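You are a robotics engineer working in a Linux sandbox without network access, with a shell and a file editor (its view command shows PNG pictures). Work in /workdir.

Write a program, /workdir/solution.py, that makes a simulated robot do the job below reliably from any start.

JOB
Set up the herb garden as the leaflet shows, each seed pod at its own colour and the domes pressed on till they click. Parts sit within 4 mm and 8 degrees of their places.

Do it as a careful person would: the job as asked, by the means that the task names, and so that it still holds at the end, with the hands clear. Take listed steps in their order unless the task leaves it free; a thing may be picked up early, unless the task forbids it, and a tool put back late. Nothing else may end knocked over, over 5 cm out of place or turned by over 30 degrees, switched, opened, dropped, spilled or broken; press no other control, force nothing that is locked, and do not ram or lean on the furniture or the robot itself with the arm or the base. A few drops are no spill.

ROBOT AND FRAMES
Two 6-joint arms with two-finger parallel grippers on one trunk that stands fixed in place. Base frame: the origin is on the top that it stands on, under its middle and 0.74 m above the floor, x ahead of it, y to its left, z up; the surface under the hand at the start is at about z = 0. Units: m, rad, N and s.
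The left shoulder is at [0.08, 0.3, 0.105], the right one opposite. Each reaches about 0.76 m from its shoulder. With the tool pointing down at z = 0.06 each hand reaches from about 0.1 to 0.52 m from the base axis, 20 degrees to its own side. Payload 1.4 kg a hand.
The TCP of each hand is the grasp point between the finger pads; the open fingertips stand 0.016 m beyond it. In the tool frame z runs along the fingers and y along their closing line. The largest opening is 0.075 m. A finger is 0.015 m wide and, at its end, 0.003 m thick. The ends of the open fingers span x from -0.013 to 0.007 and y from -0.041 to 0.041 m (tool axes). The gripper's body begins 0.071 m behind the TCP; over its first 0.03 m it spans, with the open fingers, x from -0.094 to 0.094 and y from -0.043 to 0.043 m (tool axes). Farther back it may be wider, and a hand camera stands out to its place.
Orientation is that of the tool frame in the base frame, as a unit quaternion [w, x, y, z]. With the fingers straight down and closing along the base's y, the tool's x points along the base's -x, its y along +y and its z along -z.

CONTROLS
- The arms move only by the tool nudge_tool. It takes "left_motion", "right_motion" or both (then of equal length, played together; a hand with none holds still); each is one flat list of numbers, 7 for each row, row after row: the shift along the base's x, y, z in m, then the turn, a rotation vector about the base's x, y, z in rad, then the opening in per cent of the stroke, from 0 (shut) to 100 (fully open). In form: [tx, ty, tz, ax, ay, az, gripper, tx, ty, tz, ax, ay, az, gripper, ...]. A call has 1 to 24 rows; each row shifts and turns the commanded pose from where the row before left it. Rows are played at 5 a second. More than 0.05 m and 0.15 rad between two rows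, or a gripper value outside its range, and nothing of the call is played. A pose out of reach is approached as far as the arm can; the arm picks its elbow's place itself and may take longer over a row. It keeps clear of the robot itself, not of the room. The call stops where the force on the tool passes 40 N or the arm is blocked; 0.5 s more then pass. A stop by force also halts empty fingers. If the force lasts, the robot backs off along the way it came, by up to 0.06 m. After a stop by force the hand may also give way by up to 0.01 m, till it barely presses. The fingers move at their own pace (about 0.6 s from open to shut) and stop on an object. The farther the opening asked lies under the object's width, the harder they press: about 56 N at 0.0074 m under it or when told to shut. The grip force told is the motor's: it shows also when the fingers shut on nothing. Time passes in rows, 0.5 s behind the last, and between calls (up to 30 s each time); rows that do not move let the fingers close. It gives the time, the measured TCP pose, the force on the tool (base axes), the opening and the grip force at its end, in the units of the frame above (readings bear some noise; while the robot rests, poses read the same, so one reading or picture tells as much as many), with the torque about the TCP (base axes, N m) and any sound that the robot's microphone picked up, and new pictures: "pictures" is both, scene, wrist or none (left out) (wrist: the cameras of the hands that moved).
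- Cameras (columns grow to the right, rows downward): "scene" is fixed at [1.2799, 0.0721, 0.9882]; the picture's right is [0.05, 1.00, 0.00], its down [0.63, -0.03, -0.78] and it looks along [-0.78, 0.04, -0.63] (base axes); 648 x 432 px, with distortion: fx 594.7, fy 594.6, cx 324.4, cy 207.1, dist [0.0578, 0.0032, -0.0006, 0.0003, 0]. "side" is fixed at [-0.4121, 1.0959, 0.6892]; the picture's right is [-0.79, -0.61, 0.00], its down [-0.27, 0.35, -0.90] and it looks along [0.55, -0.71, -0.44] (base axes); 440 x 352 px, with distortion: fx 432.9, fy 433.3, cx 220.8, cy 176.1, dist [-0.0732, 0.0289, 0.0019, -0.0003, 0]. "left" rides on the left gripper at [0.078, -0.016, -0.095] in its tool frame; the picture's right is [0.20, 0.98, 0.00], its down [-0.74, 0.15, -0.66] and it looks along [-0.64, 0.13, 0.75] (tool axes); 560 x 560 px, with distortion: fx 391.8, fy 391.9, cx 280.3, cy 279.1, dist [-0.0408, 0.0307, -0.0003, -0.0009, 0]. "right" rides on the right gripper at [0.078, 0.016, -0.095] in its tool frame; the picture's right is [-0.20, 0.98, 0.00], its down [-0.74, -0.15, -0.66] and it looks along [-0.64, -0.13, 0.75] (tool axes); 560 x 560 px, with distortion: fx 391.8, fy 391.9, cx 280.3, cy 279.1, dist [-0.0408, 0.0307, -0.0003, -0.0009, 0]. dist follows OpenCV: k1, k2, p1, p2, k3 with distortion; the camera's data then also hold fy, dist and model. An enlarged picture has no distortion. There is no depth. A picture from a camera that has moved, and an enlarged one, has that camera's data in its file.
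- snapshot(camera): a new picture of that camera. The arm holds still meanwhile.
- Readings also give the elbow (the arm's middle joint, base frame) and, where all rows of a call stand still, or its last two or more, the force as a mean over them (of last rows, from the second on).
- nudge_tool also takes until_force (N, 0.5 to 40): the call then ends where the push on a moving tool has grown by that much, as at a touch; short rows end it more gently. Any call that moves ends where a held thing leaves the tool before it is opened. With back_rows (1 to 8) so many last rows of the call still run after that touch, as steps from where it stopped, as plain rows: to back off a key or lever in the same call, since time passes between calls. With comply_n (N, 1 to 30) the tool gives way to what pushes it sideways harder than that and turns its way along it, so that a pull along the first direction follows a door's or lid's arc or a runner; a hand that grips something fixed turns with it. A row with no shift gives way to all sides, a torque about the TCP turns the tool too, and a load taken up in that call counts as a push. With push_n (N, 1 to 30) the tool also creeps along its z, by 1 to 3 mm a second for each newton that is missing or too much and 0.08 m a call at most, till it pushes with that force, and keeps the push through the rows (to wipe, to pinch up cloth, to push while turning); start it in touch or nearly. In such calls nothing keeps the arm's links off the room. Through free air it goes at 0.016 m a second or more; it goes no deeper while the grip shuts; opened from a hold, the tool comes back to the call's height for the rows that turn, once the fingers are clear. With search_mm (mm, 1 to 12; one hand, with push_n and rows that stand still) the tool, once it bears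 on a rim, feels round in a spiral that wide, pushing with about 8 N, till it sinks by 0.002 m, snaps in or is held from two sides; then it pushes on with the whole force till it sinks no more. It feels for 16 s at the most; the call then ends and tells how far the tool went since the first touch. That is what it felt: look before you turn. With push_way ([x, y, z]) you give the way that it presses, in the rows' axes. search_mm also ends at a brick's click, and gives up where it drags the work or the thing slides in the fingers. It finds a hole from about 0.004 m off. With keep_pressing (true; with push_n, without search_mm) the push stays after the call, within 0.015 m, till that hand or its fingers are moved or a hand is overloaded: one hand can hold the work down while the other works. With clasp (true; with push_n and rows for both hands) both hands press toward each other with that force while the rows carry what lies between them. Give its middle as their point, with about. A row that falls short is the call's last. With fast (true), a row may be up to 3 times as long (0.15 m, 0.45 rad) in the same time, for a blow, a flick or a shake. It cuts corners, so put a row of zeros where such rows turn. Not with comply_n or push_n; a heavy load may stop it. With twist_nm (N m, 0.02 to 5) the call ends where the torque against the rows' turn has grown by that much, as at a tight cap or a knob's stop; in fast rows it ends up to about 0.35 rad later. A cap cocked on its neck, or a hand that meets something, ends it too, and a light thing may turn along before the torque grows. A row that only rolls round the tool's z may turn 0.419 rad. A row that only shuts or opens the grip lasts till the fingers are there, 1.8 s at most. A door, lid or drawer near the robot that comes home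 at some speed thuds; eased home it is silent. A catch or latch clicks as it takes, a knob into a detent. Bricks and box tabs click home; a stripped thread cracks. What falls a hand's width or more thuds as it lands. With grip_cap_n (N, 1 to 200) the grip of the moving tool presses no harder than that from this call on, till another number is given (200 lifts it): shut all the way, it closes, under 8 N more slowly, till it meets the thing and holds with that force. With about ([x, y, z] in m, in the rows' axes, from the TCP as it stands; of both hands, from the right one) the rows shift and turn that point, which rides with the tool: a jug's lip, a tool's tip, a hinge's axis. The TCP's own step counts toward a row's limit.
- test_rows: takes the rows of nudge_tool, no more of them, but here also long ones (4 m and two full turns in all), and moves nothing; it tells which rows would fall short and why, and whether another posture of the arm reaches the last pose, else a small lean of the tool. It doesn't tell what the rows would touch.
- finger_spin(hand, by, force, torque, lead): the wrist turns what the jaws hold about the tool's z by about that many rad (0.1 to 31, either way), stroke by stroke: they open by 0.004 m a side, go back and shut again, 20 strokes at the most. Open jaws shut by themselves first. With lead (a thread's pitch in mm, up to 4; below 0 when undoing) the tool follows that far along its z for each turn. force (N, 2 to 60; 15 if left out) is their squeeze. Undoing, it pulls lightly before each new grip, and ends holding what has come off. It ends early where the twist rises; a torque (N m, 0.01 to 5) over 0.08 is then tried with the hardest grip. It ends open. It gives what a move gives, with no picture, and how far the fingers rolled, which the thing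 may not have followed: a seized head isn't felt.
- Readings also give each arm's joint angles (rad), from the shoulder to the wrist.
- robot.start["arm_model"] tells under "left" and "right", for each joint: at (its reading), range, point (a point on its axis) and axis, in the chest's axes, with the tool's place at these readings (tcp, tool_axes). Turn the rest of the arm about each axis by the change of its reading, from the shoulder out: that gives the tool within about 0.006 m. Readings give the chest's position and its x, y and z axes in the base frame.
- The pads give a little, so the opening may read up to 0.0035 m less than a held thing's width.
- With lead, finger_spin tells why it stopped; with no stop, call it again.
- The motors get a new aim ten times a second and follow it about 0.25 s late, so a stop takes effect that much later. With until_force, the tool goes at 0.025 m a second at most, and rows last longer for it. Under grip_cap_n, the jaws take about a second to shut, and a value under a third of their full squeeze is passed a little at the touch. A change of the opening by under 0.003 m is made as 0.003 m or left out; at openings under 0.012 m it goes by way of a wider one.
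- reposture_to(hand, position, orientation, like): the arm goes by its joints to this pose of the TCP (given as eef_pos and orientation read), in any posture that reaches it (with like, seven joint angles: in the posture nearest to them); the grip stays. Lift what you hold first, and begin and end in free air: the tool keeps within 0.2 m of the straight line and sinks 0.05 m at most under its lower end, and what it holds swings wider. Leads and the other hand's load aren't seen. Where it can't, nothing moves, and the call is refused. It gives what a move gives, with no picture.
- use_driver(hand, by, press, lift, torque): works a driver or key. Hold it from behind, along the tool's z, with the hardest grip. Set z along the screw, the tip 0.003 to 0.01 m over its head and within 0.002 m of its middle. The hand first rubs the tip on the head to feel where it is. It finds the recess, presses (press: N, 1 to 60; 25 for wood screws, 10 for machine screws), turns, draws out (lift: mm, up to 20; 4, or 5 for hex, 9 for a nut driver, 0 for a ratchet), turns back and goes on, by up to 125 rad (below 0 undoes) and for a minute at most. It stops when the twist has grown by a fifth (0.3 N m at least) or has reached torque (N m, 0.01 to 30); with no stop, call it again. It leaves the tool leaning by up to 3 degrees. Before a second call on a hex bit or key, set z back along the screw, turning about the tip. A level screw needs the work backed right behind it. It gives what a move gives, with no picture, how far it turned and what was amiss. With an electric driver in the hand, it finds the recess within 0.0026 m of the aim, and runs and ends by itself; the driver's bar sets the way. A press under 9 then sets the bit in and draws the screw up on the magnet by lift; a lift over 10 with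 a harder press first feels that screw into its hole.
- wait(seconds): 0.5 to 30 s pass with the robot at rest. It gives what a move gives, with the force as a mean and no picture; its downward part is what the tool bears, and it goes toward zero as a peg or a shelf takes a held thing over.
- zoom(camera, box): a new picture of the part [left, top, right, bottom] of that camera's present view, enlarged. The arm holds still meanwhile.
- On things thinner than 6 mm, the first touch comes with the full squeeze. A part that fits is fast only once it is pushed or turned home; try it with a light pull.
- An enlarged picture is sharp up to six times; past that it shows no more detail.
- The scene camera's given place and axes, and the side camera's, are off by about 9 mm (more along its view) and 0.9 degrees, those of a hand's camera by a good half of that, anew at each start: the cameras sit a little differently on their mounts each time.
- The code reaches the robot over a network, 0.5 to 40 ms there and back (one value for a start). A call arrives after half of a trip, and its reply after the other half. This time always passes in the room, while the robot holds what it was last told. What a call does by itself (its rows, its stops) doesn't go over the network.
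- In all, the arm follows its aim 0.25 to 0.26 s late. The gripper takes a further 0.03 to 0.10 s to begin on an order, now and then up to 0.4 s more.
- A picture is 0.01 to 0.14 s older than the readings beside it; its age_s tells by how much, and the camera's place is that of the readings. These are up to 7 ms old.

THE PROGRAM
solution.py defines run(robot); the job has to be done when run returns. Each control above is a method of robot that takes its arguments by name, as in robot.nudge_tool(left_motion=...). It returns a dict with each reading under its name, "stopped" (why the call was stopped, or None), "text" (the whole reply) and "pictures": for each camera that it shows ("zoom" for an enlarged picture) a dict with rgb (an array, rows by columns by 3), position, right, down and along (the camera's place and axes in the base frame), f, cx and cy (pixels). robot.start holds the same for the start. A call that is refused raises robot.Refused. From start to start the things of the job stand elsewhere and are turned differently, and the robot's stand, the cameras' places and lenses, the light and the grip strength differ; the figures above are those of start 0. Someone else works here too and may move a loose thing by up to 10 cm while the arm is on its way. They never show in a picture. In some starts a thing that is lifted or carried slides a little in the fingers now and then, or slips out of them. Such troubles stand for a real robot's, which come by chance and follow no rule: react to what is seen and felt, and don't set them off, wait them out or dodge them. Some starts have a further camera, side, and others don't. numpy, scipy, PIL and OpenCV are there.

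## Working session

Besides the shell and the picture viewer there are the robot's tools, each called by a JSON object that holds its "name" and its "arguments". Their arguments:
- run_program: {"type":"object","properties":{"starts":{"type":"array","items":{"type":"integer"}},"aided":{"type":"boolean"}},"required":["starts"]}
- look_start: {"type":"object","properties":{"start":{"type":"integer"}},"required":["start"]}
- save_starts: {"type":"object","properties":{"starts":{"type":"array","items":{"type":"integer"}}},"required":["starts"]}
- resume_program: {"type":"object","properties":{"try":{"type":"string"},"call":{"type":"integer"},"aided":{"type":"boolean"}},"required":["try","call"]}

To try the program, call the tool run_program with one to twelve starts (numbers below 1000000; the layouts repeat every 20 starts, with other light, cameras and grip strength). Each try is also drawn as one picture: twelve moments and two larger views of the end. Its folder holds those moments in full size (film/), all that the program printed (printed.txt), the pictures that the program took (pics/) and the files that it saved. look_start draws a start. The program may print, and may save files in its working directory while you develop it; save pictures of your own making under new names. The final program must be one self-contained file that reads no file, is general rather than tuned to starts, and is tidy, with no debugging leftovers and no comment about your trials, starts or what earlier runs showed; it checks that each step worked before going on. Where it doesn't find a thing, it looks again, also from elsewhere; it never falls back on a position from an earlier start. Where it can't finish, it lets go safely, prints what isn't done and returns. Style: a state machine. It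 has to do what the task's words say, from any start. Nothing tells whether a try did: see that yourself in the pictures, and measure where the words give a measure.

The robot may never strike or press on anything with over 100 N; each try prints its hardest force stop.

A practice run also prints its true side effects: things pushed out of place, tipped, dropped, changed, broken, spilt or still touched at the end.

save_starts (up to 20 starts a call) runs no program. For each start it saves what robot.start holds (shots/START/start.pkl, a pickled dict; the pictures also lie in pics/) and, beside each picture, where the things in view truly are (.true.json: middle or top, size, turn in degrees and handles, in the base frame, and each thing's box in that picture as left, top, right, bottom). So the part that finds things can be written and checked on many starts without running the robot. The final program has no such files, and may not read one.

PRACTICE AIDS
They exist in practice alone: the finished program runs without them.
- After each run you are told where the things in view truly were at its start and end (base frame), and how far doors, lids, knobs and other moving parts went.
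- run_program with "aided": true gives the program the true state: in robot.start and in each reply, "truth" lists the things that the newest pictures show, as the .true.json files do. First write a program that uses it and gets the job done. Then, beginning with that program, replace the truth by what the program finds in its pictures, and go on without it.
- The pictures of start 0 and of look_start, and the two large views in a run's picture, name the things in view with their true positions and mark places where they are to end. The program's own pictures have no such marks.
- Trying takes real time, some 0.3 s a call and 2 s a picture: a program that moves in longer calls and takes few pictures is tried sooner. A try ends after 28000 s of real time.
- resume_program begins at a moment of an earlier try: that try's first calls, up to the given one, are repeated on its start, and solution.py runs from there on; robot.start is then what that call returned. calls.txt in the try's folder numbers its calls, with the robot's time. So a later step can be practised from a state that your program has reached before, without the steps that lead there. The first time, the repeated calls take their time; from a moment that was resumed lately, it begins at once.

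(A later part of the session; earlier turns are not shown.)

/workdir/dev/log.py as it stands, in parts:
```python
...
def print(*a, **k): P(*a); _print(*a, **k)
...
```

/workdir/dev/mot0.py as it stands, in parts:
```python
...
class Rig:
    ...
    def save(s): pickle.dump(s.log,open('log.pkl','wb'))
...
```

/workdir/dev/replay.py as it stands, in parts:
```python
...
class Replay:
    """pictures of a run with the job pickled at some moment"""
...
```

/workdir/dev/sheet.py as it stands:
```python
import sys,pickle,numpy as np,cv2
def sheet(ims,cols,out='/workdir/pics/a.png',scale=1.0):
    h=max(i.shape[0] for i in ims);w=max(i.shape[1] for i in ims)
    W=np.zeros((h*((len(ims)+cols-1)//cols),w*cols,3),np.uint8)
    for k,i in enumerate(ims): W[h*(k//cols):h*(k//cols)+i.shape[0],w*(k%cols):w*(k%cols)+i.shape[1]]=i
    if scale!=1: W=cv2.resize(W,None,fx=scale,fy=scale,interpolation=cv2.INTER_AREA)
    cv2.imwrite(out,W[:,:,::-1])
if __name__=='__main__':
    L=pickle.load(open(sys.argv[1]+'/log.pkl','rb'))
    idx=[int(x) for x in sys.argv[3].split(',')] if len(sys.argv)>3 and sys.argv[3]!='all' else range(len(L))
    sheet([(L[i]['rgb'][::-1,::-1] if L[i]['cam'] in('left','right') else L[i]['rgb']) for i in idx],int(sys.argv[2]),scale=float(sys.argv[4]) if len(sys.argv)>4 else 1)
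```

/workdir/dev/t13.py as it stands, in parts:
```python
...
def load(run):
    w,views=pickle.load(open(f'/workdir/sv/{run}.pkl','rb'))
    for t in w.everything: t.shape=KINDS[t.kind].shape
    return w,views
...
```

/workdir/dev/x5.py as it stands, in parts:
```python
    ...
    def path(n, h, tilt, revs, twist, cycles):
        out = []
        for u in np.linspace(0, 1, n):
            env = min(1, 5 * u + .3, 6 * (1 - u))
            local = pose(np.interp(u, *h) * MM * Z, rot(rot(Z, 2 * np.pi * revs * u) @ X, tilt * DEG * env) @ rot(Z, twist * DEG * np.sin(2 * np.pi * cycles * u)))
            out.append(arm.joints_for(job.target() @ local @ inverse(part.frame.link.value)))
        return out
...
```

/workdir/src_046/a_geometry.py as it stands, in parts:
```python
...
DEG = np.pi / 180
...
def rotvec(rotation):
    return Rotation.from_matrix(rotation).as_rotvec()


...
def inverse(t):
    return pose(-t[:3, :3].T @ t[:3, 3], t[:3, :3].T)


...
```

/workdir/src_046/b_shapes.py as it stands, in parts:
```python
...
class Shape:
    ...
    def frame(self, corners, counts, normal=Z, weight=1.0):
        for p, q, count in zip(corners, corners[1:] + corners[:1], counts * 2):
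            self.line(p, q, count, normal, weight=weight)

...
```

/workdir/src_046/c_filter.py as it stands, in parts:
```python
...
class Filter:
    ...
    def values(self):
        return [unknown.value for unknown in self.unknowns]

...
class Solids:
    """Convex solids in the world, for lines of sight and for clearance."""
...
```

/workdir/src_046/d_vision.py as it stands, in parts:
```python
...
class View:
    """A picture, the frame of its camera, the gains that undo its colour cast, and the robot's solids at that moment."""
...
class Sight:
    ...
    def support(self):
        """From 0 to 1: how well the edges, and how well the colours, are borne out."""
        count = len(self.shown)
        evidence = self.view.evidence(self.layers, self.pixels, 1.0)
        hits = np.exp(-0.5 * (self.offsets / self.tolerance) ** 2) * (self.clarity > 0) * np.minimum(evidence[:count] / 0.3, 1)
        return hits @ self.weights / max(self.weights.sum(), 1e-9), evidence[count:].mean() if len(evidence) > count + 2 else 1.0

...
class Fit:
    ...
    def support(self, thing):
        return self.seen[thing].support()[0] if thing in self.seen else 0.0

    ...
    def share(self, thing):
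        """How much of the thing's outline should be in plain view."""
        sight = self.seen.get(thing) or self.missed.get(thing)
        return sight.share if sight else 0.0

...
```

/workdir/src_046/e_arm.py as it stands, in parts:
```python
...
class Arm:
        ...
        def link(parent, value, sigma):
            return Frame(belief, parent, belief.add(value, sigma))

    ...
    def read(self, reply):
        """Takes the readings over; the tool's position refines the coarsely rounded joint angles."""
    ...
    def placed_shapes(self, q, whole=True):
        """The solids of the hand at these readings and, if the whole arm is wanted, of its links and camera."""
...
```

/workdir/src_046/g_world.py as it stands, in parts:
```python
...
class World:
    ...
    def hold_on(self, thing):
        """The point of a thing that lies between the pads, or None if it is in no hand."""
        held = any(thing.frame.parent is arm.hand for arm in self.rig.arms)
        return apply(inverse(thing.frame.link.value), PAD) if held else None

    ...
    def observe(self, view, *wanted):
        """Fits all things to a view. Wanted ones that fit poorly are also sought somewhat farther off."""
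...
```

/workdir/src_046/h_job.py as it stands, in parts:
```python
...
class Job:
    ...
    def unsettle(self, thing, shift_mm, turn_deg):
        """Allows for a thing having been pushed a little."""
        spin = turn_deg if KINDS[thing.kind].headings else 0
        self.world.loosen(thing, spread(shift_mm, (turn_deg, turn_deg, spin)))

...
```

View /workdir/p_337.png

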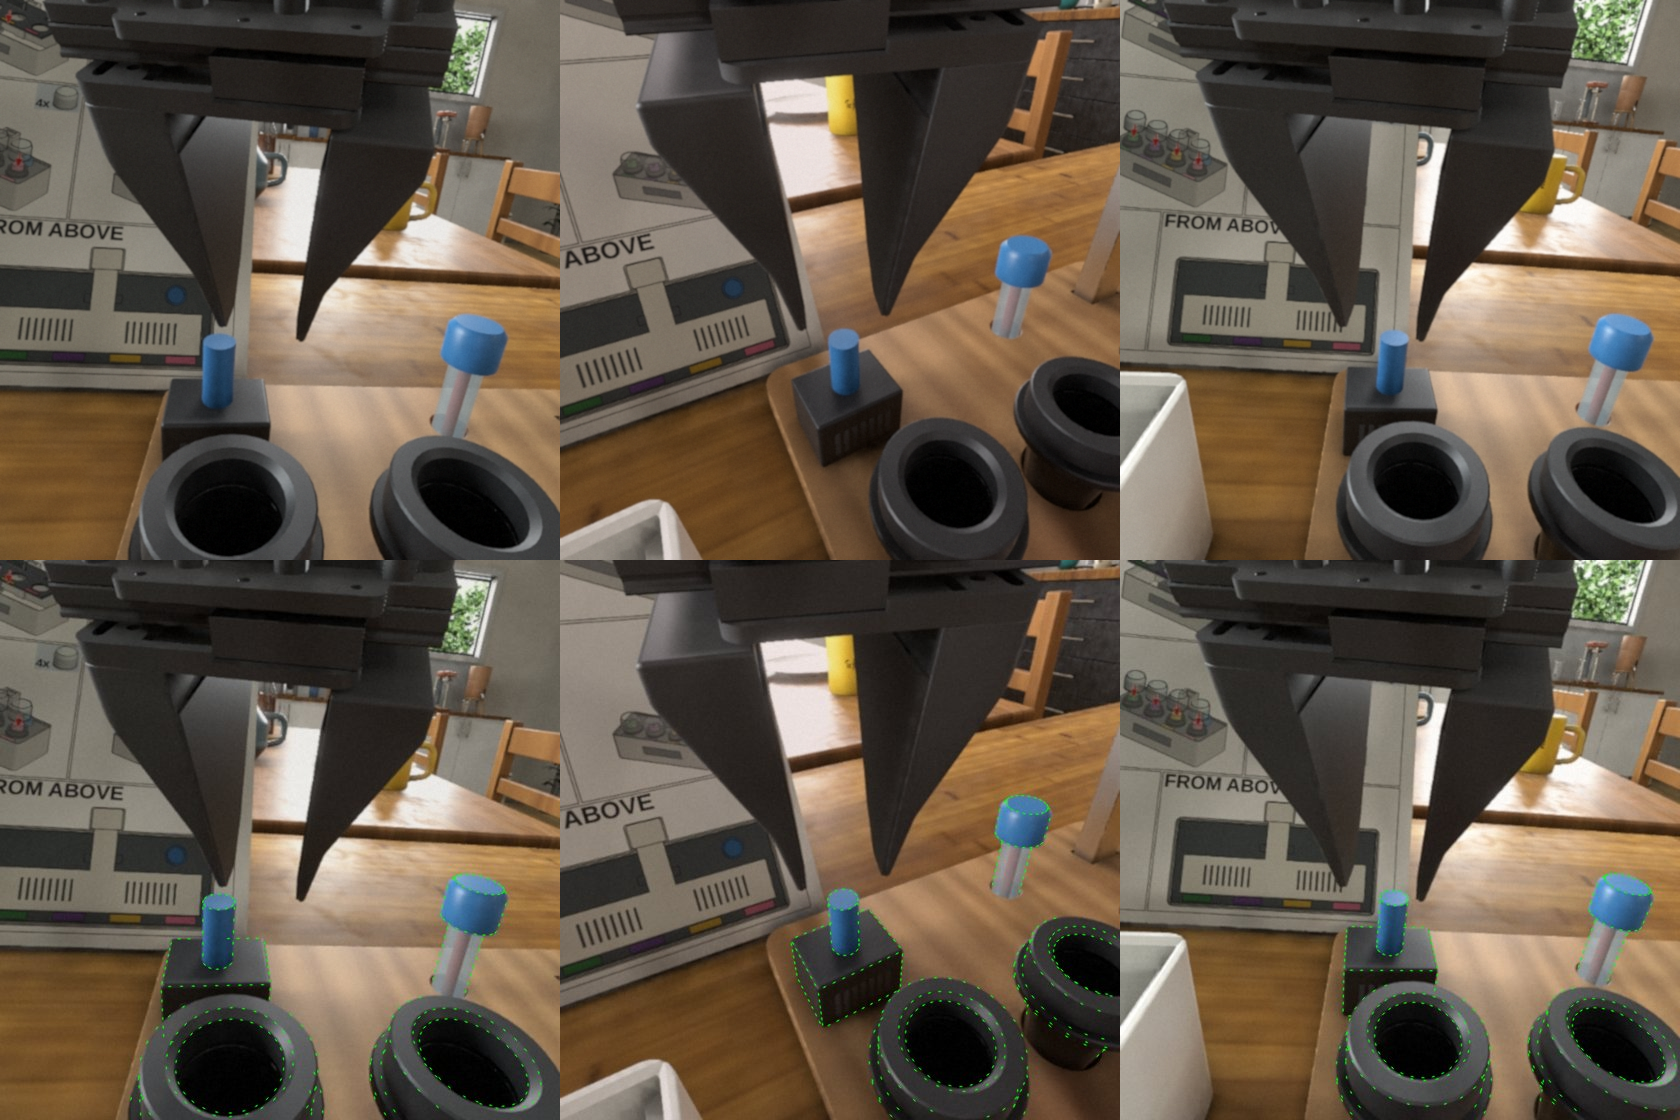

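```bash
cd /workdir && sed -n 1,200p src/d_vision.py | cut -c1-200; ls dev | tr '\n' ' '; cat dev/hook.py | head -40
```

```text
# ----------------------------------------------------------------------------------------------
# Pictures, and fitting shapes to them.

# Red against blue, green against both, the tolerance of these, and the range of log brightness.
COLOURS = {
    "green": (-0.05, 0.69, 0.28, 4.0, 6.0), "purple": (-0.23, -0.58, 0.2, 4.0, 6.0),
    "yellow": (1.25, 0.54, 0.26, 4.2, 6.0), "pink": (0.32, -0.45, 0.18, 4.3, 6.0),
    "blue": (-0.85, 0.08, 0.35, 4.0, 6.0), "white": (0.04, 0.02, 0.2, 4.7, 6.0),
    "slate": (-0.1, 0.01, 0.22, 4.2, 5.35), "black": (-0.02, 0.0, 0.25, 3.0, 4.9),
}
COLOUR_NAMES = [*COLOURS, "label", "not white"]
GRIPPER_GREY = np.array([1.03, 1.01, 0.95])
DIRECTIONS = 8
BLURS = np.array([1.0, 2.0, 4.0, 7.0])
HALF_CONTRAST = 0.035
RANDOM = np.random.default_rng(0)


def tones_of(rgb):
    """Log brightness, red against blue, and green against both."""
    red, green, blue = cv2.split(cv2.GaussianBlur(np.log(rgb.astype(np.float32) + 25), (0, 0), 0.8))
    return np.dstack([(red + green + blue) / 3, 1.3 * (red - blue), 1.5 * green - 0.75 * (red + blue)])


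class View:
    """A picture, the frame of its camera, the gains that undo its colour cast, and the robot's solids at that moment."""

    def __init__(self, picture, camera, balance, robot_solids):
        self.rgb, self.camera, self.balance, self.robot_solids = picture["rgb"], camera, balance, robot_solids
        self.focal = np.array([picture["f"], picture.get("fy", picture["f"])])
        self.centre = np.array([picture["cx"], picture["cy"]])
        self.distortion = np.array(picture.get("dist", np.zeros(5)), float)
        self.size = np.array(self.rgb.shape[1::-1])
        self.tones, self.maps = tones_of(self.rgb), {}

    def project(self, points):
        """Pixels of points that are given in the camera's axes."""
        depth = np.maximum(points[..., 2], MM)
        x, y = np.clip(points[..., 0] / depth, -1.3, 1.3), np.clip(points[..., 1] / depth, -1.3, 1.3)
        k1, k2, p1, p2, k3 = self.distortion
        r = x * x + y * y
        radial = 1 + r * (k1 + r * (k2 + r * k3))
        return np.stack([x * radial + 2 * p1 * x * y + p2 * (r + 2 * x * x),
                         y * radial + p1 * (r + 2 * y * y) + 2 * p2 * x * y], -1) * self.focal + self.centre

    def inside(self, pixels, border=4):
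        return ((pixels > border) & (pixels < self.size - 1 - border)).all(-1)

    def covered(self):
        """Which of every fourth pixel the robot takes up."""
        grid = np.stack(np.meshgrid(*(np.arange(2, n, 4) for n in self.size)), -1)
        camera, slopes = self.camera.pose(), (grid.reshape(-1, 2) - self.centre) / self.focal
        rays = np.column_stack([slopes, np.ones(len(slopes))]) @ camera[:3, :3].T
        ends = camera[:3, 3] + rays * (camera[2, 3] - 0.03) / np.maximum(-rays[:, 2:], 0.05)
        return self.robot_solids.hide(camera[:3, 3], ends, 2 * MM).reshape(grid.shape[:2])

    def shows(self, pixels):
        """Whether these pixels lie in the picture and are not taken up by the robot."""
        column, row = (np.clip(pixels[..., k], 0, self.size[k] - 3).astype(np.int32) // 4 for k in (0, 1))
        return self.inside(pixels) & ~self.covered[row, column]

    def edge_maps(self):
        dx, dy = (cv2.Sobel(self.tones, cv2.CV_32F, *order) / 8 for order in ((1, 0), (0, 1)))
        xx, xy, yy = (dx * dx).sum(2), (dx * dy).sum(2), (dy * dy).sum(2)
        angles = np.arange(DIRECTIONS, dtype=np.float32) * np.pi / DIRECTIONS
        along = [np.sqrt(np.abs(c * c * xx + 2 * c * s * xy + s * s * yy)) for c, s in zip(np.cos(angles), np.sin(angles))]
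        strengths = [np.maximum(along[k] - 1.3 * along[k - DIRECTIONS // 2], 0) for k in range(DIRECTIONS)]
        return [strength / (strength + HALF_CONTRAST) for strength in strengths]

    def colour_maps(self):
        """How well each pixel matches each colour; a strong colour may show deeper or paler than it is listed."""
        (light, a, b), maps = cv2.split(tones_of(np.minimum(self.rgb * self.balance, 255 * self.balance.min()))), []
        for a0, b0, tolerance, low, high in COLOURS.values():
            depth = math.hypot(a0, b0)
            scale = np.maximum(np.hypot(a, b) / depth, 0.75) if depth > 0.4 else 1
            maps.append(np.exp(-((a / scale - a0) ** 2 + (b / scale - b0) ** 2) / (2 * tolerance ** 2))
                        * np.clip(np.minimum(light - low, high - light) / 0.3 + 0.5, 0, 1))
        return maps + [np.max(maps[:len(POD_COLOURS)], axis=0), 1 - maps[COLOUR_NAMES.index("white")]]

    def evidence(self, layers, pixels, blur):
        """From 0 to 1: an edge of some direction, or a colour, near these pixels."""
        blur = BLURS[np.abs(np.log(BLURS / max(blur, 0.1))).argmin()]
        if not self.maps:
            self.maps[0] = [(layer * 255).astype(np.uint8) for layer in self.edge_maps() + self.colour_maps()]
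        if blur not in self.maps:
            disc = cv2.getStructuringElement(cv2.MORPH_ELLIPSE, (2 * int(blur / 2) + 1,) * 2)
            self.maps[blur] = np.array([cv2.GaussianBlur(cv2.dilate(layer, disc), (0, 0), 0.7 * blur)
                                        for layer in self.maps[0]])
        column, row = (np.clip(pixels[..., k] + 0.5, 0, self.size[k] - 1).astype(np.int32) for k in (0, 1))
        return self.maps[blur][layers, row, column] * np.float32(1 / 255)

    def nearest_edges(self, pixels, normals, reach):
        """For each point the offset along its normal to the most likely edge, and how clear that is."""
        span = int(np.ceil(reach)) + 1
        steps = np.arange(-span - 1, span + 2)
        lines = pixels[:, None] + steps[:, None] * normals[:, None]
        tangents = normals[:, None, ::-1] * [1, -1]
        profile = sum(cv2.remap(self.tones, (lines + k * tangents).astype(np.float32), None, cv2.INTER_LINEAR,
                                borderMode=cv2.BORDER_REPLICATE) for k in (-2, 0, 2)) / 3
        slope = np.linalg.norm(profile[:, 2:] - profile[:, :-2], axis=2) / 2
        before, here, after = slope[:, :-2], slope[:, 1:-1], slope[:, 2:]
        clarity = (here >= after) * (here > before) * (here > 0.01) * here / (here + HALF_CONTRAST)
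        offsets = steps[2:-2] + np.clip((before - after) / np.minimum(2 * (before - 2 * here + after), -1e-9), -0.5, 0.5)
        best = np.arange(len(pixels)), (clarity * np.exp(-0.5 * (offsets / (0.6 * reach)) ** 2)).argmax(1)
        return offsets[best], clarity[best]


def direction_layers(tangents):
    return np.round(np.arctan2(-tangents[..., 0], tangents[..., 1]) * DIRECTIONS / np.pi).astype(int) % DIRECTIONS


def colour_layers(shape):
    return DIRECTIONS + np.array([COLOUR_NAMES.index(colour) for colour in shape.colours], int)


class Sight:
    """One thing as one view should show it. slack is how far its picture lies off the filter's pose."""

    def __init__(self, view, thing):
        self.view, self.thing, self.slack = view, thing, np.zeros(6)
        self.shown = self.spots_shown = None

    def relative(self):
        return inverse(self.view.camera.pose()) @ self.thing.frame.pose() @ exp(self.slack)

    def choose_points(self, solids):
        """Notes which points of the shape are in plain view."""
        view, shape, relative = self.view, self.thing.shape, self.relative()
        camera, eye = view.camera.pose(), inverse(relative)[:3, 3]
        points, _, weights = shape.outline(eye)
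        seen = apply(relative, np.vstack([points, shape.spots[:, :3]]))
        shown = np.r_[weights > 0, shape.facing(eye)] & (seen[:, 2] > 0.03) & view.inside(view.project(seen))
        if self.thing.frame.pose()[2, 3] < 20 * MM and not KINDS[self.thing.kind].flat:
            shown[:len(points)] &= points[:, 2] > TRAY_DEPTH
        total = max(weights.sum(), 1e-9)
        if shown.any():
            world = apply(camera @ relative @ exp(-self.slack) @ inverse(relative), seen[shown])
            hidden = solids.hide(camera[:3, 3], world, -0.7 * MM)
            if self.thing.kind != "gripper":
                hidden |= view.robot_solids.hide(camera[:3, 3], apply(camera, seen[shown]), 0.5 * MM)
            shown[shown] = ~hidden
        self.shown, self.spots_shown = np.flatnonzero(shown[:len(points)]), np.flatnonzero(shown[len(points):])
        self.amount = weights[self.shown].sum()
        self.share = self.amount / total

    def project(self):
        """Pixels of the shown edge points and spots, and how they move with a twist of the thing."""
        view, shape, relative = self.view, self.thing.shape, self.relative()
        points, tangents, self.weights = (a[self.shown] for a in shape.outline(inverse(relative)[:3, 3]))
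        count, points = len(points), np.vstack([points, shape.spots[self.spots_shown, :3]])
        seen = apply(relative, points)
        self.pixels = view.project(seen)
        slopes = np.stack([view.project(seen + 1e-5 * axis) - self.pixels for axis in relative[:3, :3].T], -1) / 1e-5
        self.motion = np.concatenate([slopes, np.cross(points[:, None], slopes)], -1)
        tangents = unit(np.einsum("nij,nj->ni", slopes[:count], tangents))
        self.normals = tangents[:, ::-1] * [1, -1]
        self.layers = np.r_[direction_layers(tangents), colour_layers(shape)[self.spots_shown]]
        self.tolerance = np.hypot(0.6, 0.3 * MM * view.focal[0] / np.median(seen[:, 2]))

    def match(self, reach):
        count = len(self.shown)
        self.offsets, self.clarity = self.view.nearest_edges(self.pixels[:count], self.normals, reach * self.tolerance)
        self.rows = np.einsum("ni,nij->nj", self.normals, self.motion[:count])

    def normal_equations(self, step):
        misfit = (self.offsets - self.rows @ step) / self.tolerance
        weights = self.weights * self.clarity / (1 + misfit ** 2) / (1.5 * self.tolerance) ** 2
        return (self.rows.T * weights) @ self.rows, (self.rows.T * weights) @ self.offsets

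    def support(self):
        """From 0 to 1: how well the edges, and how well the colours, are borne out."""
        count = len(self.shown)
        evidence = self.view.evidence(self.layers, self.pixels, 1.0)
        hits = np.exp(-0.5 * (self.offsets / self.tolerance) ** 2) * (self.clarity > 0) * np.minimum(evidence[:count] / 0.3, 1)
        return hits @ self.weights / max(self.weights.sum(), 1e-9), evidence[count:].mean() if len(evidence) > count + 2 else 1.0

    def pixels_of(self, points):
        return self.view.project(apply(self.relative(), points))

    def borne_out(self):
        edges, colours = self.support()
        return edges > 0.62 or (edges > 0.3 and colours > 0.15)


def search(sights, roots):
    """Finds where the sights lie within their doubt; roots turn standard normal numbers into their twists.

    Returns the best such numbers and the directions among them that were searched."""
    view = sights[0].view
    motion = np.concatenate([sight.motion @ root for sight, root in zip(sights, roots)])
    pixels, layers = (np.concatenate([getattr(sight, name) for sight in sights]) for name in ("pixels", "layers"))
    weights = np.concatenate([np.r_[sight.weights, np.ones(len(sight.spots_shown))] for sight in sights])
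    picked = RANDOM.permutation(len(pixels))[:500]
    motion, pixels, layers, weights = motion[picked], pixels[picked], layers[picked], weights[picked] / weights[picked].sum()
    edges, colours = weights * (layers < DIRECTIONS), (layers >= DIRECTIONS) / ((layers >= DIRECTIONS).sum() + 2)
    _, sizes, ways = np.linalg.svd((motion * np.sqrt(weights)[:, None, None]).reshape(-1, motion.shape[2]), full_matrices=False)
    tolerance = np.mean([sight.tolerance for sight in sights])
    count = min(6, int((sizes > 0.6 * tolerance).sum()))
    if not count:
Ws.pkl col.py cover.py creep.py crop.py ctl1.py ctl2.py d1.py domes.py e1.py e2.py e3.py e4.py e5.py ed.py err.py fing.pkl fing.py fit0.py fit1.py fit2.py fit3.py hook.py k0.py k1.py kin.py lampfit.py lib.py loads.py log.py mod0.py mot0.py mot1.py ortho.py p1.py p2.py par.json pic.py r1.py raw.py replay.py sheet.py show.py sub.py sum.py sv.py sv2.py t.py t10.py t11.py t12.py t13.py t14.py t15.py t16.py t17.py t18.py t19.py t2.py t20.py t21.py t3.py t4.py t5.py t6.py t7.py t8.py t9.py tr8.py tr9.py views.pkl vis0.py wb.py wid.py x1.py x10.py x11.py x12.py x13.py x2.py x3.py x4.py x5.py x6.py x7.py x8.py x9.py 

# ===== development hooks =====
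import pickle, sys, types, time, os
np.set_printoptions(precision=1, suppress=True, linewidth=190)
U6 = np.array([1e3] * 3 + [57.3] * 3)
_m = sys.modules['sol'] = types.ModuleType('sol')
for _k, _v in list(globals().items()):
    if isinstance(_v, type) and _v.__module__ == Rig.__module__ and _k != 'Rig':
        setattr(_m, _k, _v); _v.__module__ = 'sol'
_m.Rig = Rig; Rig.__module__ = 'sol'
View.__getstate__ = lambda s: {**s.__dict__, 'maps': {}, 'tones': None, 'rgb': s.rgb if s.camera else s.rgb.shape}
def _setstate(s, d):
    s.__dict__.update(d); s.rgb = np.zeros(s.rgb, np.uint8) if isinstance(s.rgb, tuple) else s.rgb; View.__init__(s, dict(rgb=s.rgb, f=s.focal[0], fy=s.focal[1], cx=s.centre[0], cy=s.centre[1], dist=s.distortion), s.camera, getattr(s, 'balance', np.ones(3)), s.robot_solids)
View.__setstate__ = _setstate
Rig.__getstate__ = lambda s: {**s.__dict__, 'robot': None, 'reply': {k: v for k, v in s.reply.items() if k != 'pictures'}}
class Spy:
    def __init__(s, robot, n=0): s.r, s.n, s.start, s.Refused = robot, n, robot.start, robot.Refused
    def __getattr__(s, name):
        def call(**kw):
            r = getattr(s.r, name)(**kw); s.n += 1
            if name not in ('snapshot', 'zoom'):
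                extra = [l for l in r['text'].split('\n') if not l.startswith(('left_', 'right_', 'time', 'chest')) and 'joints allow' not in l]
                if extra or r['stopped']: print('   !!', s.n, r['stopped'], extra, {k: v for k, v in r.items() if not k.startswith(('left_', 'right_', 'time', 'chest', 'text', 'pictures', 'stopped', 'truth')) and 'joints allow' not in k})
            return r
        return call
```

```bash
cd /workdir && cat dev/replay.py; cat dev/t21.py | head -40; sed -n 200,330p src/d_vision.py | cut -c1-200; grep -n -A12 'def post_shape' src/b_shapes.py; grep -n -A12 'def turn' src/c_filter.py; grep -n -A14 'def hide' src/*.py | cut -c1-200; grep -n -A16 '^class Thing' src/*.py | cut -c1-160; ls runs/049_start326 | grep -E 'j06[0-9]+'
```

```text
exec(open('/workdir/dev/lib.py').read())
from PIL import Image
class Replay:
    """pictures of a run with the job pickled at some moment"""
    def __init__(s, run, pkl):
        s.dir=f'/workdir/runs/{run}'; s.job,_,s.n=pickle.load(open(f'{s.dir}/{pkl}','rb')); s.rep={}
        for t in s.job.world.everything: t.shape=KINDS[t.kind].shape
        f=open(s.dir+'/replies.pkl','rb')
        try:
            while True: n,name,r=pickle.load(f); s.rep[n]=(name,r)
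        except Exception: pass
        files=sorted((p for p in glob.glob(s.dir+'/pics/*.png') if int(p.split('/')[-1].split('_')[0])>0),key=lambda p:int(p.split('/')[-1].split('_')[0]))
        s.files=dict(zip([n for n in s.rep if s.rep[n][0]=='snapshot'],files)); s.job.rig.robot=s; s.Refused=KeyError
    def snapshot(s,camera):
        r=s.rep[s.n][1]; p=dict(r['pictures'][camera]); p['rgb']=np.array(Image.open(s.files[s.n]).convert('RGB')); return {'pictures':{camera:p}}
    def view(s,n,keep=False):
        r=s.rep[max(k for k in s.rep if k<n and s.rep[k][0]!='snapshot')][1]; s.n=n
        for a in s.job.rig.arms: a.read(r)
        name=next(iter(s.rep[n][1]['pictures'])); return s.job.rig.view(next(a for a in s.job.rig.arms if a.name==name),keep)
exec(open('/workdir/dev/replay.py').read())
job,_,n=pickle.load(open('/workdir/runs/040_start215/j0712_CHOOSE.pkl','rb'))
for t in job.world.everything: t.shape=KINDS[t.kind].shape
post=next(t for t in job.world.everything if t.kind=='post'); spec=KINDS['post']; itself=Solids([(np.eye(4),spec.shape)])
for x,y,z in ((.4,-.15,.016),(.3,-.12,.016),(.275,-.039,.016)):
  for tum in (0,1):
    row=[]
    for yaw in range(0,360,30):
        start=pose((x,y,z),rot(Z,yaw*DEG))@spec.rests()[tum]; post.frame.link.value=start
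        rooms=[job.world.room(a,post,post.points()[:,2].min()) for a in job.rig.arms]; ok={}
        for tilt,grip,room in itertools.product(np.arange(40,91,5)*DEG,spec.grips,rooms):
            opening=grip.width*MM+PLAY
            middle=np.array(grip.point)*MM+Z*((FINGERTIP-PAD)@(np.sin(tilt),0,np.cos(tilt)))
            for az in grip.azimuths:
                tool=pose(middle,pointing(az*DEG,tilt))@pose(-PAD)
                if room.effort(start@tool,opening,LIFT)<np.inf: ok.setdefault(room.arm.name[0],set()).add(round(tilt/DEG))
        row.append('%d:'%round(np.arctan2(start[1,2],start[0,2])/DEG)+','.join(f'{k}{min(v)}-{max(v)}' for k,v in ok.items()))
    print(x,y,tum,' '.join(row))
    if not count:
        return np.zeros(motion.shape[2]), ways[:0]
    sizes, ways = sizes[:count], ways[:count]
    motion = (motion @ ways.T).reshape(-1, count).astype(np.float32)
    blur = np.clip(sizes[0] / 4, tolerance, BLURS[-1])
    samples = RANDOM.normal(0, 1.4, (2500 if sizes[0] > 8 * tolerance else 700, count))
    for _ in range(3 + int(np.log(blur / tolerance) / np.log(1.4))):
        moved = pixels.astype(np.float32) + (samples.astype(np.float32) @ motion.T).reshape(len(samples), -1, 2)
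        evidence = view.evidence(layers, moved, blur)
        scores = (evidence @ edges) * (1 + evidence @ colours) - 0.003 * (samples ** 2).sum(1)
        best = samples[np.argsort(-scores)[:30]]
        children = np.repeat(best, 15, 0)
        samples = np.vstack([best, children + RANDOM.normal(size=children.shape) * np.minimum(0.7 * blur / sizes, 0.7)])
        blur = max(blur / 1.4, 0.7 * tolerance)
    return best[0] @ ways, ways


class Fit:
    """Fits things to a view and corrects the filter by those that the picture bears out."""

    SLACK = spread(0.12, 0.12)

    def __init__(self, belief, view, things, others=()):
        self.belief, self.view = belief, view
        self.bystanders = [thing for thing in (*things, *others) if not thing.shape.clear and thing.kind != "gripper"]
        self.prior, self.step = belief.values(), np.zeros(len(belief.cov))
        self.sights = [Sight(view, thing) for thing in things]
        self.seen, self.missed = {}, {}
        self.choose_points()
        if self.sights:
            self.locate()
            self.choose_points()
        for reach in (4, 3):
            self.refine(reach)
        self.drop_unsupported()
        for reach in (3, 2.5):
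            self.refine(reach)
        self.seen = {sight.thing: sight for sight in self.sights}
        if self.sights:
            belief.shrink(self.gained)
        else:
            belief.assume(self.prior, 0 * self.step)

    def support(self, thing):
        return self.seen[thing].support()[0] if thing in self.seen else 0.0

    def tint(self, thing):
        return self.seen[thing].support()[1] if thing in self.seen else 0.0

    def share(self, thing):
        """How much of the thing's outline should be in plain view."""
        sight = self.seen.get(thing) or self.missed.get(thing)
        return sight.share if sight else 0.0

    def lacks(self, thing):
        """Whether the picture should show a thing plainly and does not."""
        return thing in self.missed and self.share(thing) > 0.35 and self.missed[thing].support()[0] < 0.3

    def choose_points(self):
        solids = Solids([(thing.frame.pose(), thing.shape) for thing in self.bystanders])
        for sight in self.sights:
            sight.choose_points(solids)
        self.sights = [sight for sight in self.sights if sight.amount > 12 and sight.share > 0.08]

    def linearised(self):
        jacobian = np.vstack([sight.thing.frame.jacobian_from(self.view.camera) for sight in self.sights])
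        reach = self.belief.cov @ jacobian.T
        return jacobian, reach, np.tile(self.SLACK ** 2, len(self.sights))

    def locate(self):
        """A coarse search: first for all things together, then for each one within what doubt is left."""
        jacobian, reach, _ = self.linearised()
        variances, axes = np.linalg.eigh(jacobian @ reach)
        keep = variances > 1e-12
        roots = (axes[:, keep] * np.sqrt(variances[keep])).reshape(len(self.sights), 6, -1)
        for sight in self.sights:
            sight.project()
        best, ways = search(self.sights, roots)
        self.step = reach @ (axes[:, keep] / np.sqrt(variances[keep])) @ best
        self.belief.assume(self.prior, self.step)
        for sight, root in zip(self.sights, roots):
            rest = root - 0.9 * root @ ways.T @ ways
            sight.project()
            sight.slack = rest @ search([sight], [rest])[0]

    def refine(self, reach_in_tolerances):
        if not self.sights:
            return
        for sight in self.sights:
            sight.project()
            sight.match(reach_in_tolerances)
        jacobian, reach, slack = self.linearised()
        doubt = jacobian @ reach + np.diag(slack)
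        start = jacobian @ self.step + np.concatenate([sight.slack for sight in self.sights])
        size, change = len(start), np.zeros(len(start))
        information, pull = np.zeros((size, size)), np.zeros(size)
        for _ in range(5):
            for k, sight in zip(range(0, size, 6), self.sights):
                information[k:k + 6, k:k + 6], pull[k:k + 6] = sight.normal_equations(change[k:k + 6])
            system = np.eye(size) + information @ doubt
            weights = np.linalg.solve(system, information @ start + pull)
            change = doubt @ weights - start
        self.step, self.gained = reach @ weights, reach @ np.linalg.solve(system, information) @ reach.T
        self.belief.assume(self.prior, self.step)
        for sight, part in zip(self.sights, (slack * weights).reshape(-1, 6)):
            sight.slack = part

    def drop_unsupported(self):
        for sight in self.sights:
            sight.project()
            sight.match(2.5)
        self.missed = {sight.thing: sight for sight in self.sights if not sight.borne_out()}
        self.sights = [sight for sight in self.sights if sight.thing not in self.missed]


class Scan:
    """Searches a view for a shape that rests in some attitude. A place is a row of x, y, z and heading."""

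    def __init__(self, shape, view, rest, headings):
        self.shape, self.view, self.rest, self.headings = shape, view, rest, headings
        self.camera = view.camera.pose()
        points = apply(rest, shape.points())
        self.middle, self.radius = shape.extent()
        self.swing = np.hypot(*points[:, :2].T).max()
        self.step = np.clip(self.radius / 8, 6 * MM, 12 * MM)

    def pose(self, place):
        return pose(place[:3], rot(Z, place[3])) @ self.rest

    def score(self, places, shape, blur, edges=True):
        """From 0 to 1 for each place. Every colour of the shape has to be there, and so has its outline."""
256:def post_shape():
257-    s = Shape()
258-    s.box((-7, -12, 0), (7, 12, 145), (6, 10, 14), 1, crease=0.8)
259-    return s
260-
261-
262-def gripper_shape(width):
263-    """The fingers as their own camera sees them, and the solids of the hand, in tool axes."""
264-    s = Shape()
265-    for g in (1, -1):
266-        def at(x, y, z):
267-            return np.array([x, g * (width / MM / 2 + y), z])
268-        tip, tip_out, knee = at(5.95, 0, 16.9), at(5.95, 3.25, 16.9), at(-7.4, 0, 14.3)
107:    def turn(self, axis, angle, centre=np.zeros(3)):
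108-        """Takes a thing that looks the same when turned about an axis to face another way."""
109-        turn, slot = pose(centre, rot(axis, angle)) @ pose(-centre), self.belief.slot(self.link)
110-        self.link.value = self.link.value @ turn
111-        self.belief.cov[slot] = adjoint(inverse(turn)) @ self.belief.cov[slot]
112-        self.belief.cov[:, slot] = self.belief.cov[:, slot] @ adjoint(inverse(turn)).T
113-
114-    def hangs_on(self, other):
115-        return self is other or (self.parent is not None and self.parent.hangs_on(other))
116-
117-
118-class JointFrame(Frame):
119-    """The tool on an arm's foot, at joint readings that are off by unknown offsets."""
src/c_filter.py:161:    def hide(self, eye, points, grown):
src/c_filter.py-162-        """Whether the solids, grown by so much, lie between the eye and each point."""
src/c_filter.py-163-        if len(points) > 1000:
src/c_filter.py-164-            return np.concatenate([self.hide(eye, half, grown) for half in np.array_split(points, 2)])
src/c_filter.py-165-        height = self.heights(points) - grown
src/c_filter.py-166-        slope = self.heights(eye) - grown - height
src/c_filter.py-167-        crossing = -height / np.where(np.abs(slope) < 1e-12, 1e-12, slope)
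src/c_filter.py-168-        enter = np.maximum.reduceat(np.where(slope < 0, crossing, 0), self.starts, axis=1)
src/c_filter.py-169-        leave = np.minimum.reduceat(np.where(slope < 0, 1, crossing), self.starts, axis=1)
src/c_filter.py-170-        return (np.maximum(enter, 0) < np.minimum(leave, 1)).any(1)
src/c_filter.py-171-
src/c_filter.py-172-
src/c_filter.py:133:class Thing:
src/c_filter.py-134-    kind: str
src/c_filter.py-135-    shape: Shape
src/c_filter.py-136-    frame: Frame
src/c_filter.py-137-    found: bool = False
src/c_filter.py-138-
src/c_filter.py-139-    def points(self):
src/c_filter.py-140-        return apply(self.frame.pose(), self.shape.points())
src/c_filter.py-141-
src/c_filter.py-142-    def middle(self):
src/c_filter.py-143-        return apply(self.frame.pose(), self.shape.extent()[0])
src/c_filter.py-144-
src/c_filter.py-145-
src/c_filter.py-146-class Solids:
src/c_filter.py-147-    """Convex solids in the world, for lines of sight and for clearance."""
src/c_filter.py-148-
src/c_filter.py-149-    def __init__(self, placed_shapes):
j0620_CHOOSE.pkl
j0632_CARRY.pkl
j0642_CHOOSE.pkl
j0655_CARRY.pkl
j0672_CHOOSE.pkl
j0683_CARRY.pkl
j0693_CHOOSE.pkl
```

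```bash
cd /workdir && python - <<'E'
import json,glob,os
for run,lo,hi in (('048',717,821),('049',690,730)):
    for f in sorted(glob.glob(f'runs/{run}_start326/pics/*_left.json'),key=lambda f:int(os.path.basename(f).split('_')[0])):
        n=int(os.path.basename(f).split('_')[0])
        if lo<=n<=hi:
            d=json.load(open(f)); print(run,n,d['position'],d['along'])
E
```

```text
048 717 [0.0999, -0.0496, 0.2077] [0.9299, 0.1062, -0.3521]
048 719 [0.1222, -0.05, 0.1724] [0.9255, 0.1147, -0.3608]
048 723 [0.122, -0.05, 0.1726] [0.9257, 0.1141, -0.3605]
048 725 [0.1231, -0.0496, 0.1938] [0.925, 0.1174, -0.3612]
048 801 [0.2751, 0.1416, 0.2617] [0.9055, 0.1621, -0.392]
048 805 [0.2726, 0.1524, 0.2579] [0.9519, 0.0927, -0.2922]
048 810 [0.1169, -0.0328, 0.2138] [0.9547, -0.012, -0.2972]
048 812 [0.1161, -0.033, 0.189] [0.9761, -0.0074, -0.2169]
048 814 [0.1144, -0.0339, 0.179] [0.9891, -0.0078, -0.1471]
048 821 [0.0879, -0.0344, 0.189] [0.9915, 0.0005, -0.1305]
049 702 [0.1016, -0.0459, 0.2089] [0.9313, 0.1071, -0.348]
049 704 [0.1231, -0.0473, 0.171] [0.928, 0.1128, -0.3551]
049 707 [0.1229, -0.0476, 0.1709] [0.9285, 0.1114, -0.3543]
049 709 [0.1236, -0.0465, 0.1903] [0.9277, 0.1139, -0.3554]
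049 713 [0.2745, 0.138, 0.2747] [0.9174, 0.21, -0.338]
049 715 [0.2747, 0.1363, 0.2606] [0.9151, 0.2058, -0.3468]
049 717 [0.2758, 0.1359, 0.2591] [0.9151, 0.2131, -0.3423]
049 719 [0.2735, 0.1371, 0.225] [0.924, 0.2138, -0.3169]
049 722 [0.2761, 0.1368, 0.2058] [0.9318, 0.2158, -0.2919]
049 726 [0.2545, 0.1369, 0.2393] [0.9311, 0.2131, -0.2961]
```

```bash
cd /workdir && cat dev/lib.py | head -40; cat > dev/t22.py <<'E'
exec(open('/workdir/dev/replay.py').read())
import json
def pic(n):
    d=json.load(open(f'/workdir/runs/048_start326/pics/{n}_left.json')); d['rgb']=np.array(Image.open(f'/workdir/runs/048_start326/pics/{n}_left.png').convert('RGB')); return d
def hm(T): return np.r_[T[:3,3]*1e3, rotvec(T[:3,:3])/DEG]
ims=[]
for seed in range(6):
    globals()['RANDOM']=np.random.default_rng(seed)
    R=Replay('049_start326','j0655_CARRY.pkl'); job=R.job; arm=job.arm; w=job.world; part=job.part
    for t in w.everything:
        if t is not part: t.found=False
    ref=None
    for n in (723,725,801,805,810,812,814):
        job.unsettle(part,*((1.5,1.5) if n==723 else (0.7,1.5)))
        solids=Solids(arm.placed_shapes(arm.joints,False))
        v=View(pic(n),arm.camera,arm.balance,solids)
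        fit=w.observe(v,part)
        if ref is None: ref=part.frame.link.value.copy()
        d=inverse(ref)@part.frame.link.value
        print(seed,n,'%.2f/%.2f'%(fit.support(part),fit.share(part)),'pad',w.hold_on(part)*1e3,'turn',rotvec(d[:3,:3])/DEG,'bottom',d[:3,3]*1e3)
        if seed==0:
            im=v.rgb.copy()
            for s in (*fit.seen.values(),*fit.missed.values()):
                for u in s.pixels: cv2.circle(im,tuple(u.round().astype(int)),1,(0,255,0),-1)
            ims.append(im[:400,170:400])
Image.fromarray(np.hstack(ims)).save('/workdir/fit_326.png')
E
python dev/t22.py
```

```text
import sys,glob,pickle,json,time
sys.path.insert(0,'/workdir/dev')
from sheet import sheet
for _f in sorted(glob.glob('/workdir/src/*.py')): exec(compile(open(_f).read(),_f,'exec'))
exec(open('/workdir/dev/hook.py').read())
def drawfit(fit,scale=1,flip=None):
    im=cv2.resize(fit.view.rgb,None,fx=scale,fy=scale,interpolation=cv2.INTER_CUBIC)
    for group,c in((fit.seen,(0,255,0)),(fit.missed,(255,0,0))):
        for s in group.values():
            for u,n in zip((s.pixels+.5)*scale-.5,s.normals):
                t=n[::-1]*[1,-1]*1.5; cv2.line(im,tuple(((u-t)*16).round().astype(int)),tuple(((u+t)*16).round().astype(int)),c,1,cv2.LINE_AA,4)
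    return im[::-1,::-1] if (im.shape[0]==im.shape[1] if flip is None else flip) else im
def report(fit):
    return ' '.join(f"{'' if g is fit.seen else '!'}{t.kind.split()[0]}:{s.support()[0]:.2f}/{s.support()[1]:.1f}/{s.share:.1f}" for g in(fit.seen,fit.missed) for t,s in g.items())
def xyzh(T): return np.r_[T[:3,3]*1e3,heading(T)/DEG].round().astype(int)
class Fake:
    def __init__(s,start): s.start=pickle.load(open(f'/workdir/shots/{start}/start.pkl','rb'))
0 723 0.81/0.86 pad [ 0.4 -0.1 97.4] turn [0. 0. 0.] bottom [0. 0. 0.]
0 725 0.54/0.78 pad [ 0.5  0.2 95.2] turn [0.4 0.1 0.1] bottom [-0.2  0.3  2.3]
0 801 0.81/0.53 pad [  1.4  -0.4 118.4] turn [1.4 3.6 4.6] bottom [ -8.5   2.7 -20.6]
0 805 0.56/0.55 pad [  1.1  -1.  118.1] turn [1.1 5.6 4. ] bottom [-12.3   2.7 -20. ]
0 810 0.83/0.52 pad [  1.5  -0.9 118.4] turn [1.7 8.1 4. ] bottom [-17.8   3.6 -19.6]
0 812 0.81/0.52 pad [  1.7  -0.8 118.4] turn [1.9 8.5 4.2] bottom [-18.9   3.8 -19.4]
0 814 0.76/0.62 pad [  1.7  -0.2 118.7] turn [ 1.6 11.4  4.3] bottom [-25.    2.3 -18.5]
1 723 0.82/0.86 pad [ 0.4 -0.2 97.4] turn [0. 0. 0.] bottom [0. 0. 0.]
1 725 0.52/0.54 pad [ 0.4 -0.4 78.6] turn [ 0.4 -2.7  1.8] bottom [ 3.7  0.8 18.9]
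1 801 0.45/0.67 pad [ 0.6 -0.3 83.8] turn [1.3 7.2 5.4] bottom [-10.9   1.4  14.4]
1 805 0.32/0.58 pad [ 1.4 -0.5 82. ] turn [2.1 9.  5.9] bottom [-14.    2.5  16.7]
1 810 0.58/0.58 pad [ 1.7 -0.8 73.5] turn [ 2.7 10.1  8.7] bottom [-14.5   2.8  25.4]
1 812 0.67/0.47 pad [ 1.7 -0.6 86.9] turn [ 2.1 14.4  8.6] bottom [-23.    1.7  13.7]
1 814 0.72/0.44 pad [ 1.4 -0.6 86.9] turn [ 2.1 14.5  8.7] bottom [-23.    1.6  13.8]
2 723 0.83/0.83 pad [ 0.4 -0.1 97.4] turn [0. 0. 0.] bottom [0. 0. 0.]
2 725 0.53/0.81 pad [ 0.5  0.2 95.2] turn [0.4 0.1 0.1] bottom [-0.2  0.3  2.3]
2 801 0.90/0.54 pad [  0.9  -0.1 117.1] turn [0.9 6.4 0.6] bottom [-13.6   1.6 -18.8]
2 805 0.64/0.52 pad [  1.8  -0.1 118. ] turn [1.8 6.8 1.4] bottom [-15.4   3.4 -19.5]
2 810 0.75/0.54 pad [  2.1  -0.4 118.4] turn [1.8 8.5 1.7] bottom [-19.1   3.5 -19.4]
2 812 0.68/0.52 pad [  2.4  -0.4 118.6] turn [1.6 9.5 2. ] bottom [-21.6   3.  -19.1]
2 814 0.87/0.52 pad [  2.7  -0.  118.9] turn [ 1.3 11.7  2.3] bottom [-26.4   2.1 -18.4]
3 723 0.89/0.87 pad [ 0.4  0.  97.4] turn [0. 0. 0.] bottom [0. 0. 0.]
3 725 0.52/0.57 pad [-0.3  0.  79.1] turn [ 0.6 -2.4  0.8] bottom [ 4.1  0.8 18.4]
3 801 0.00/0.55 pad [-0.3  0.  79.1] turn [ 0.6 -2.4  0.8] bottom [ 4.1  0.8 18.4]
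3 805 0.31/0.54 pad [-0.1 -0.3 78.6] turn [ 4.1 -1.5  0.8] bottom [ 2.6  6.  19.1]
3 810 0.48/0.58 pad [ 1.5 -0.2 75.5] turn [2.  8.6 2.8] bottom [-12.4   2.6  23. ]
3 812 0.58/0.65 pad [ 1.2 -0.4 92.8] turn [ 1.2 14.6  4.5] bottom [-24.3   1.3   8. ]
3 814 0.55/0.49 pad [ 1.2 -0.5 92.7] turn [ 1.2 14.8  4.6] bottom [-24.6   1.3   8.2]
4 723 0.80/0.85 pad [ 0.4 -0.1 97.4] turn [0. 0. 0.] bottom [0. 0. 0.]
4 725 0.55/0.81 pad [ 0.4  0.1 95.2] turn [ 0.3  0.  -0.1] bottom [-0.   0.3  2.3]
4 801 0.85/0.50 pad [ -1.6  -0.3 120. ] turn [ 0.2 10.4  0.1] bottom [-19.7   0.6 -20.9]
4 805 0.78/0.56 pad [ -1.3  -0.5 119.2] turn [ 1.5 11.6  0.5] bottom [-22.3   3.4 -19.6]
4 810 0.80/0.52 pad [ -0.9  -0.4 119.5] turn [ 1.4 12.2  1.1] bottom [-24.1   3.  -19.5]
4 812 0.70/0.52 pad [ -0.4  -0.5 119.6] turn [ 1.1 13.6  2.8] bottom [-27.4   2.  -18.9]
4 814 0.91/0.44 pad [  0.3  -0.1 119.6] turn [ 1.  14.9  2.2] bottom [-30.7   1.5 -18.1]
5 723 0.81/0.84 pad [ 0.4 -0.2 97.4] turn [0. 0. 0.] bottom [0. 0. 0.]
5 725 0.56/0.82 pad [ 0.3  0.1 95.2] turn [ 0.4  0.2 -0.2] bottom [-0.2  0.4  2.3]
5 801 0.80/0.56 pad [ -1.6  -0.3 120. ] turn [ 0.4 10.2  0.9] bottom [-19.3   0.8 -21. ]
5 805 0.63/0.52 pad [ -0.9  -0.  119.1] turn [ 0.9 11.2  1.5] bottom [-21.8   1.4 -19.6]
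5 810 0.78/0.57 pad [ -0.5  -0.3 119.4] turn [ 1.6 12.   1.7] bottom [-24.1   3.1 -19.5]
5 812 0.83/0.52 pad [  0.2  -0.6 119.6] turn [ 0.9 13.5  2.1] bottom [-27.9   1.9 -18.7]
5 814 0.90/0.52 pad [  0.6  -0.3 119.6] turn [ 1.  14.8  2.5] bottom [-30.7   1.4 -18.1]
```

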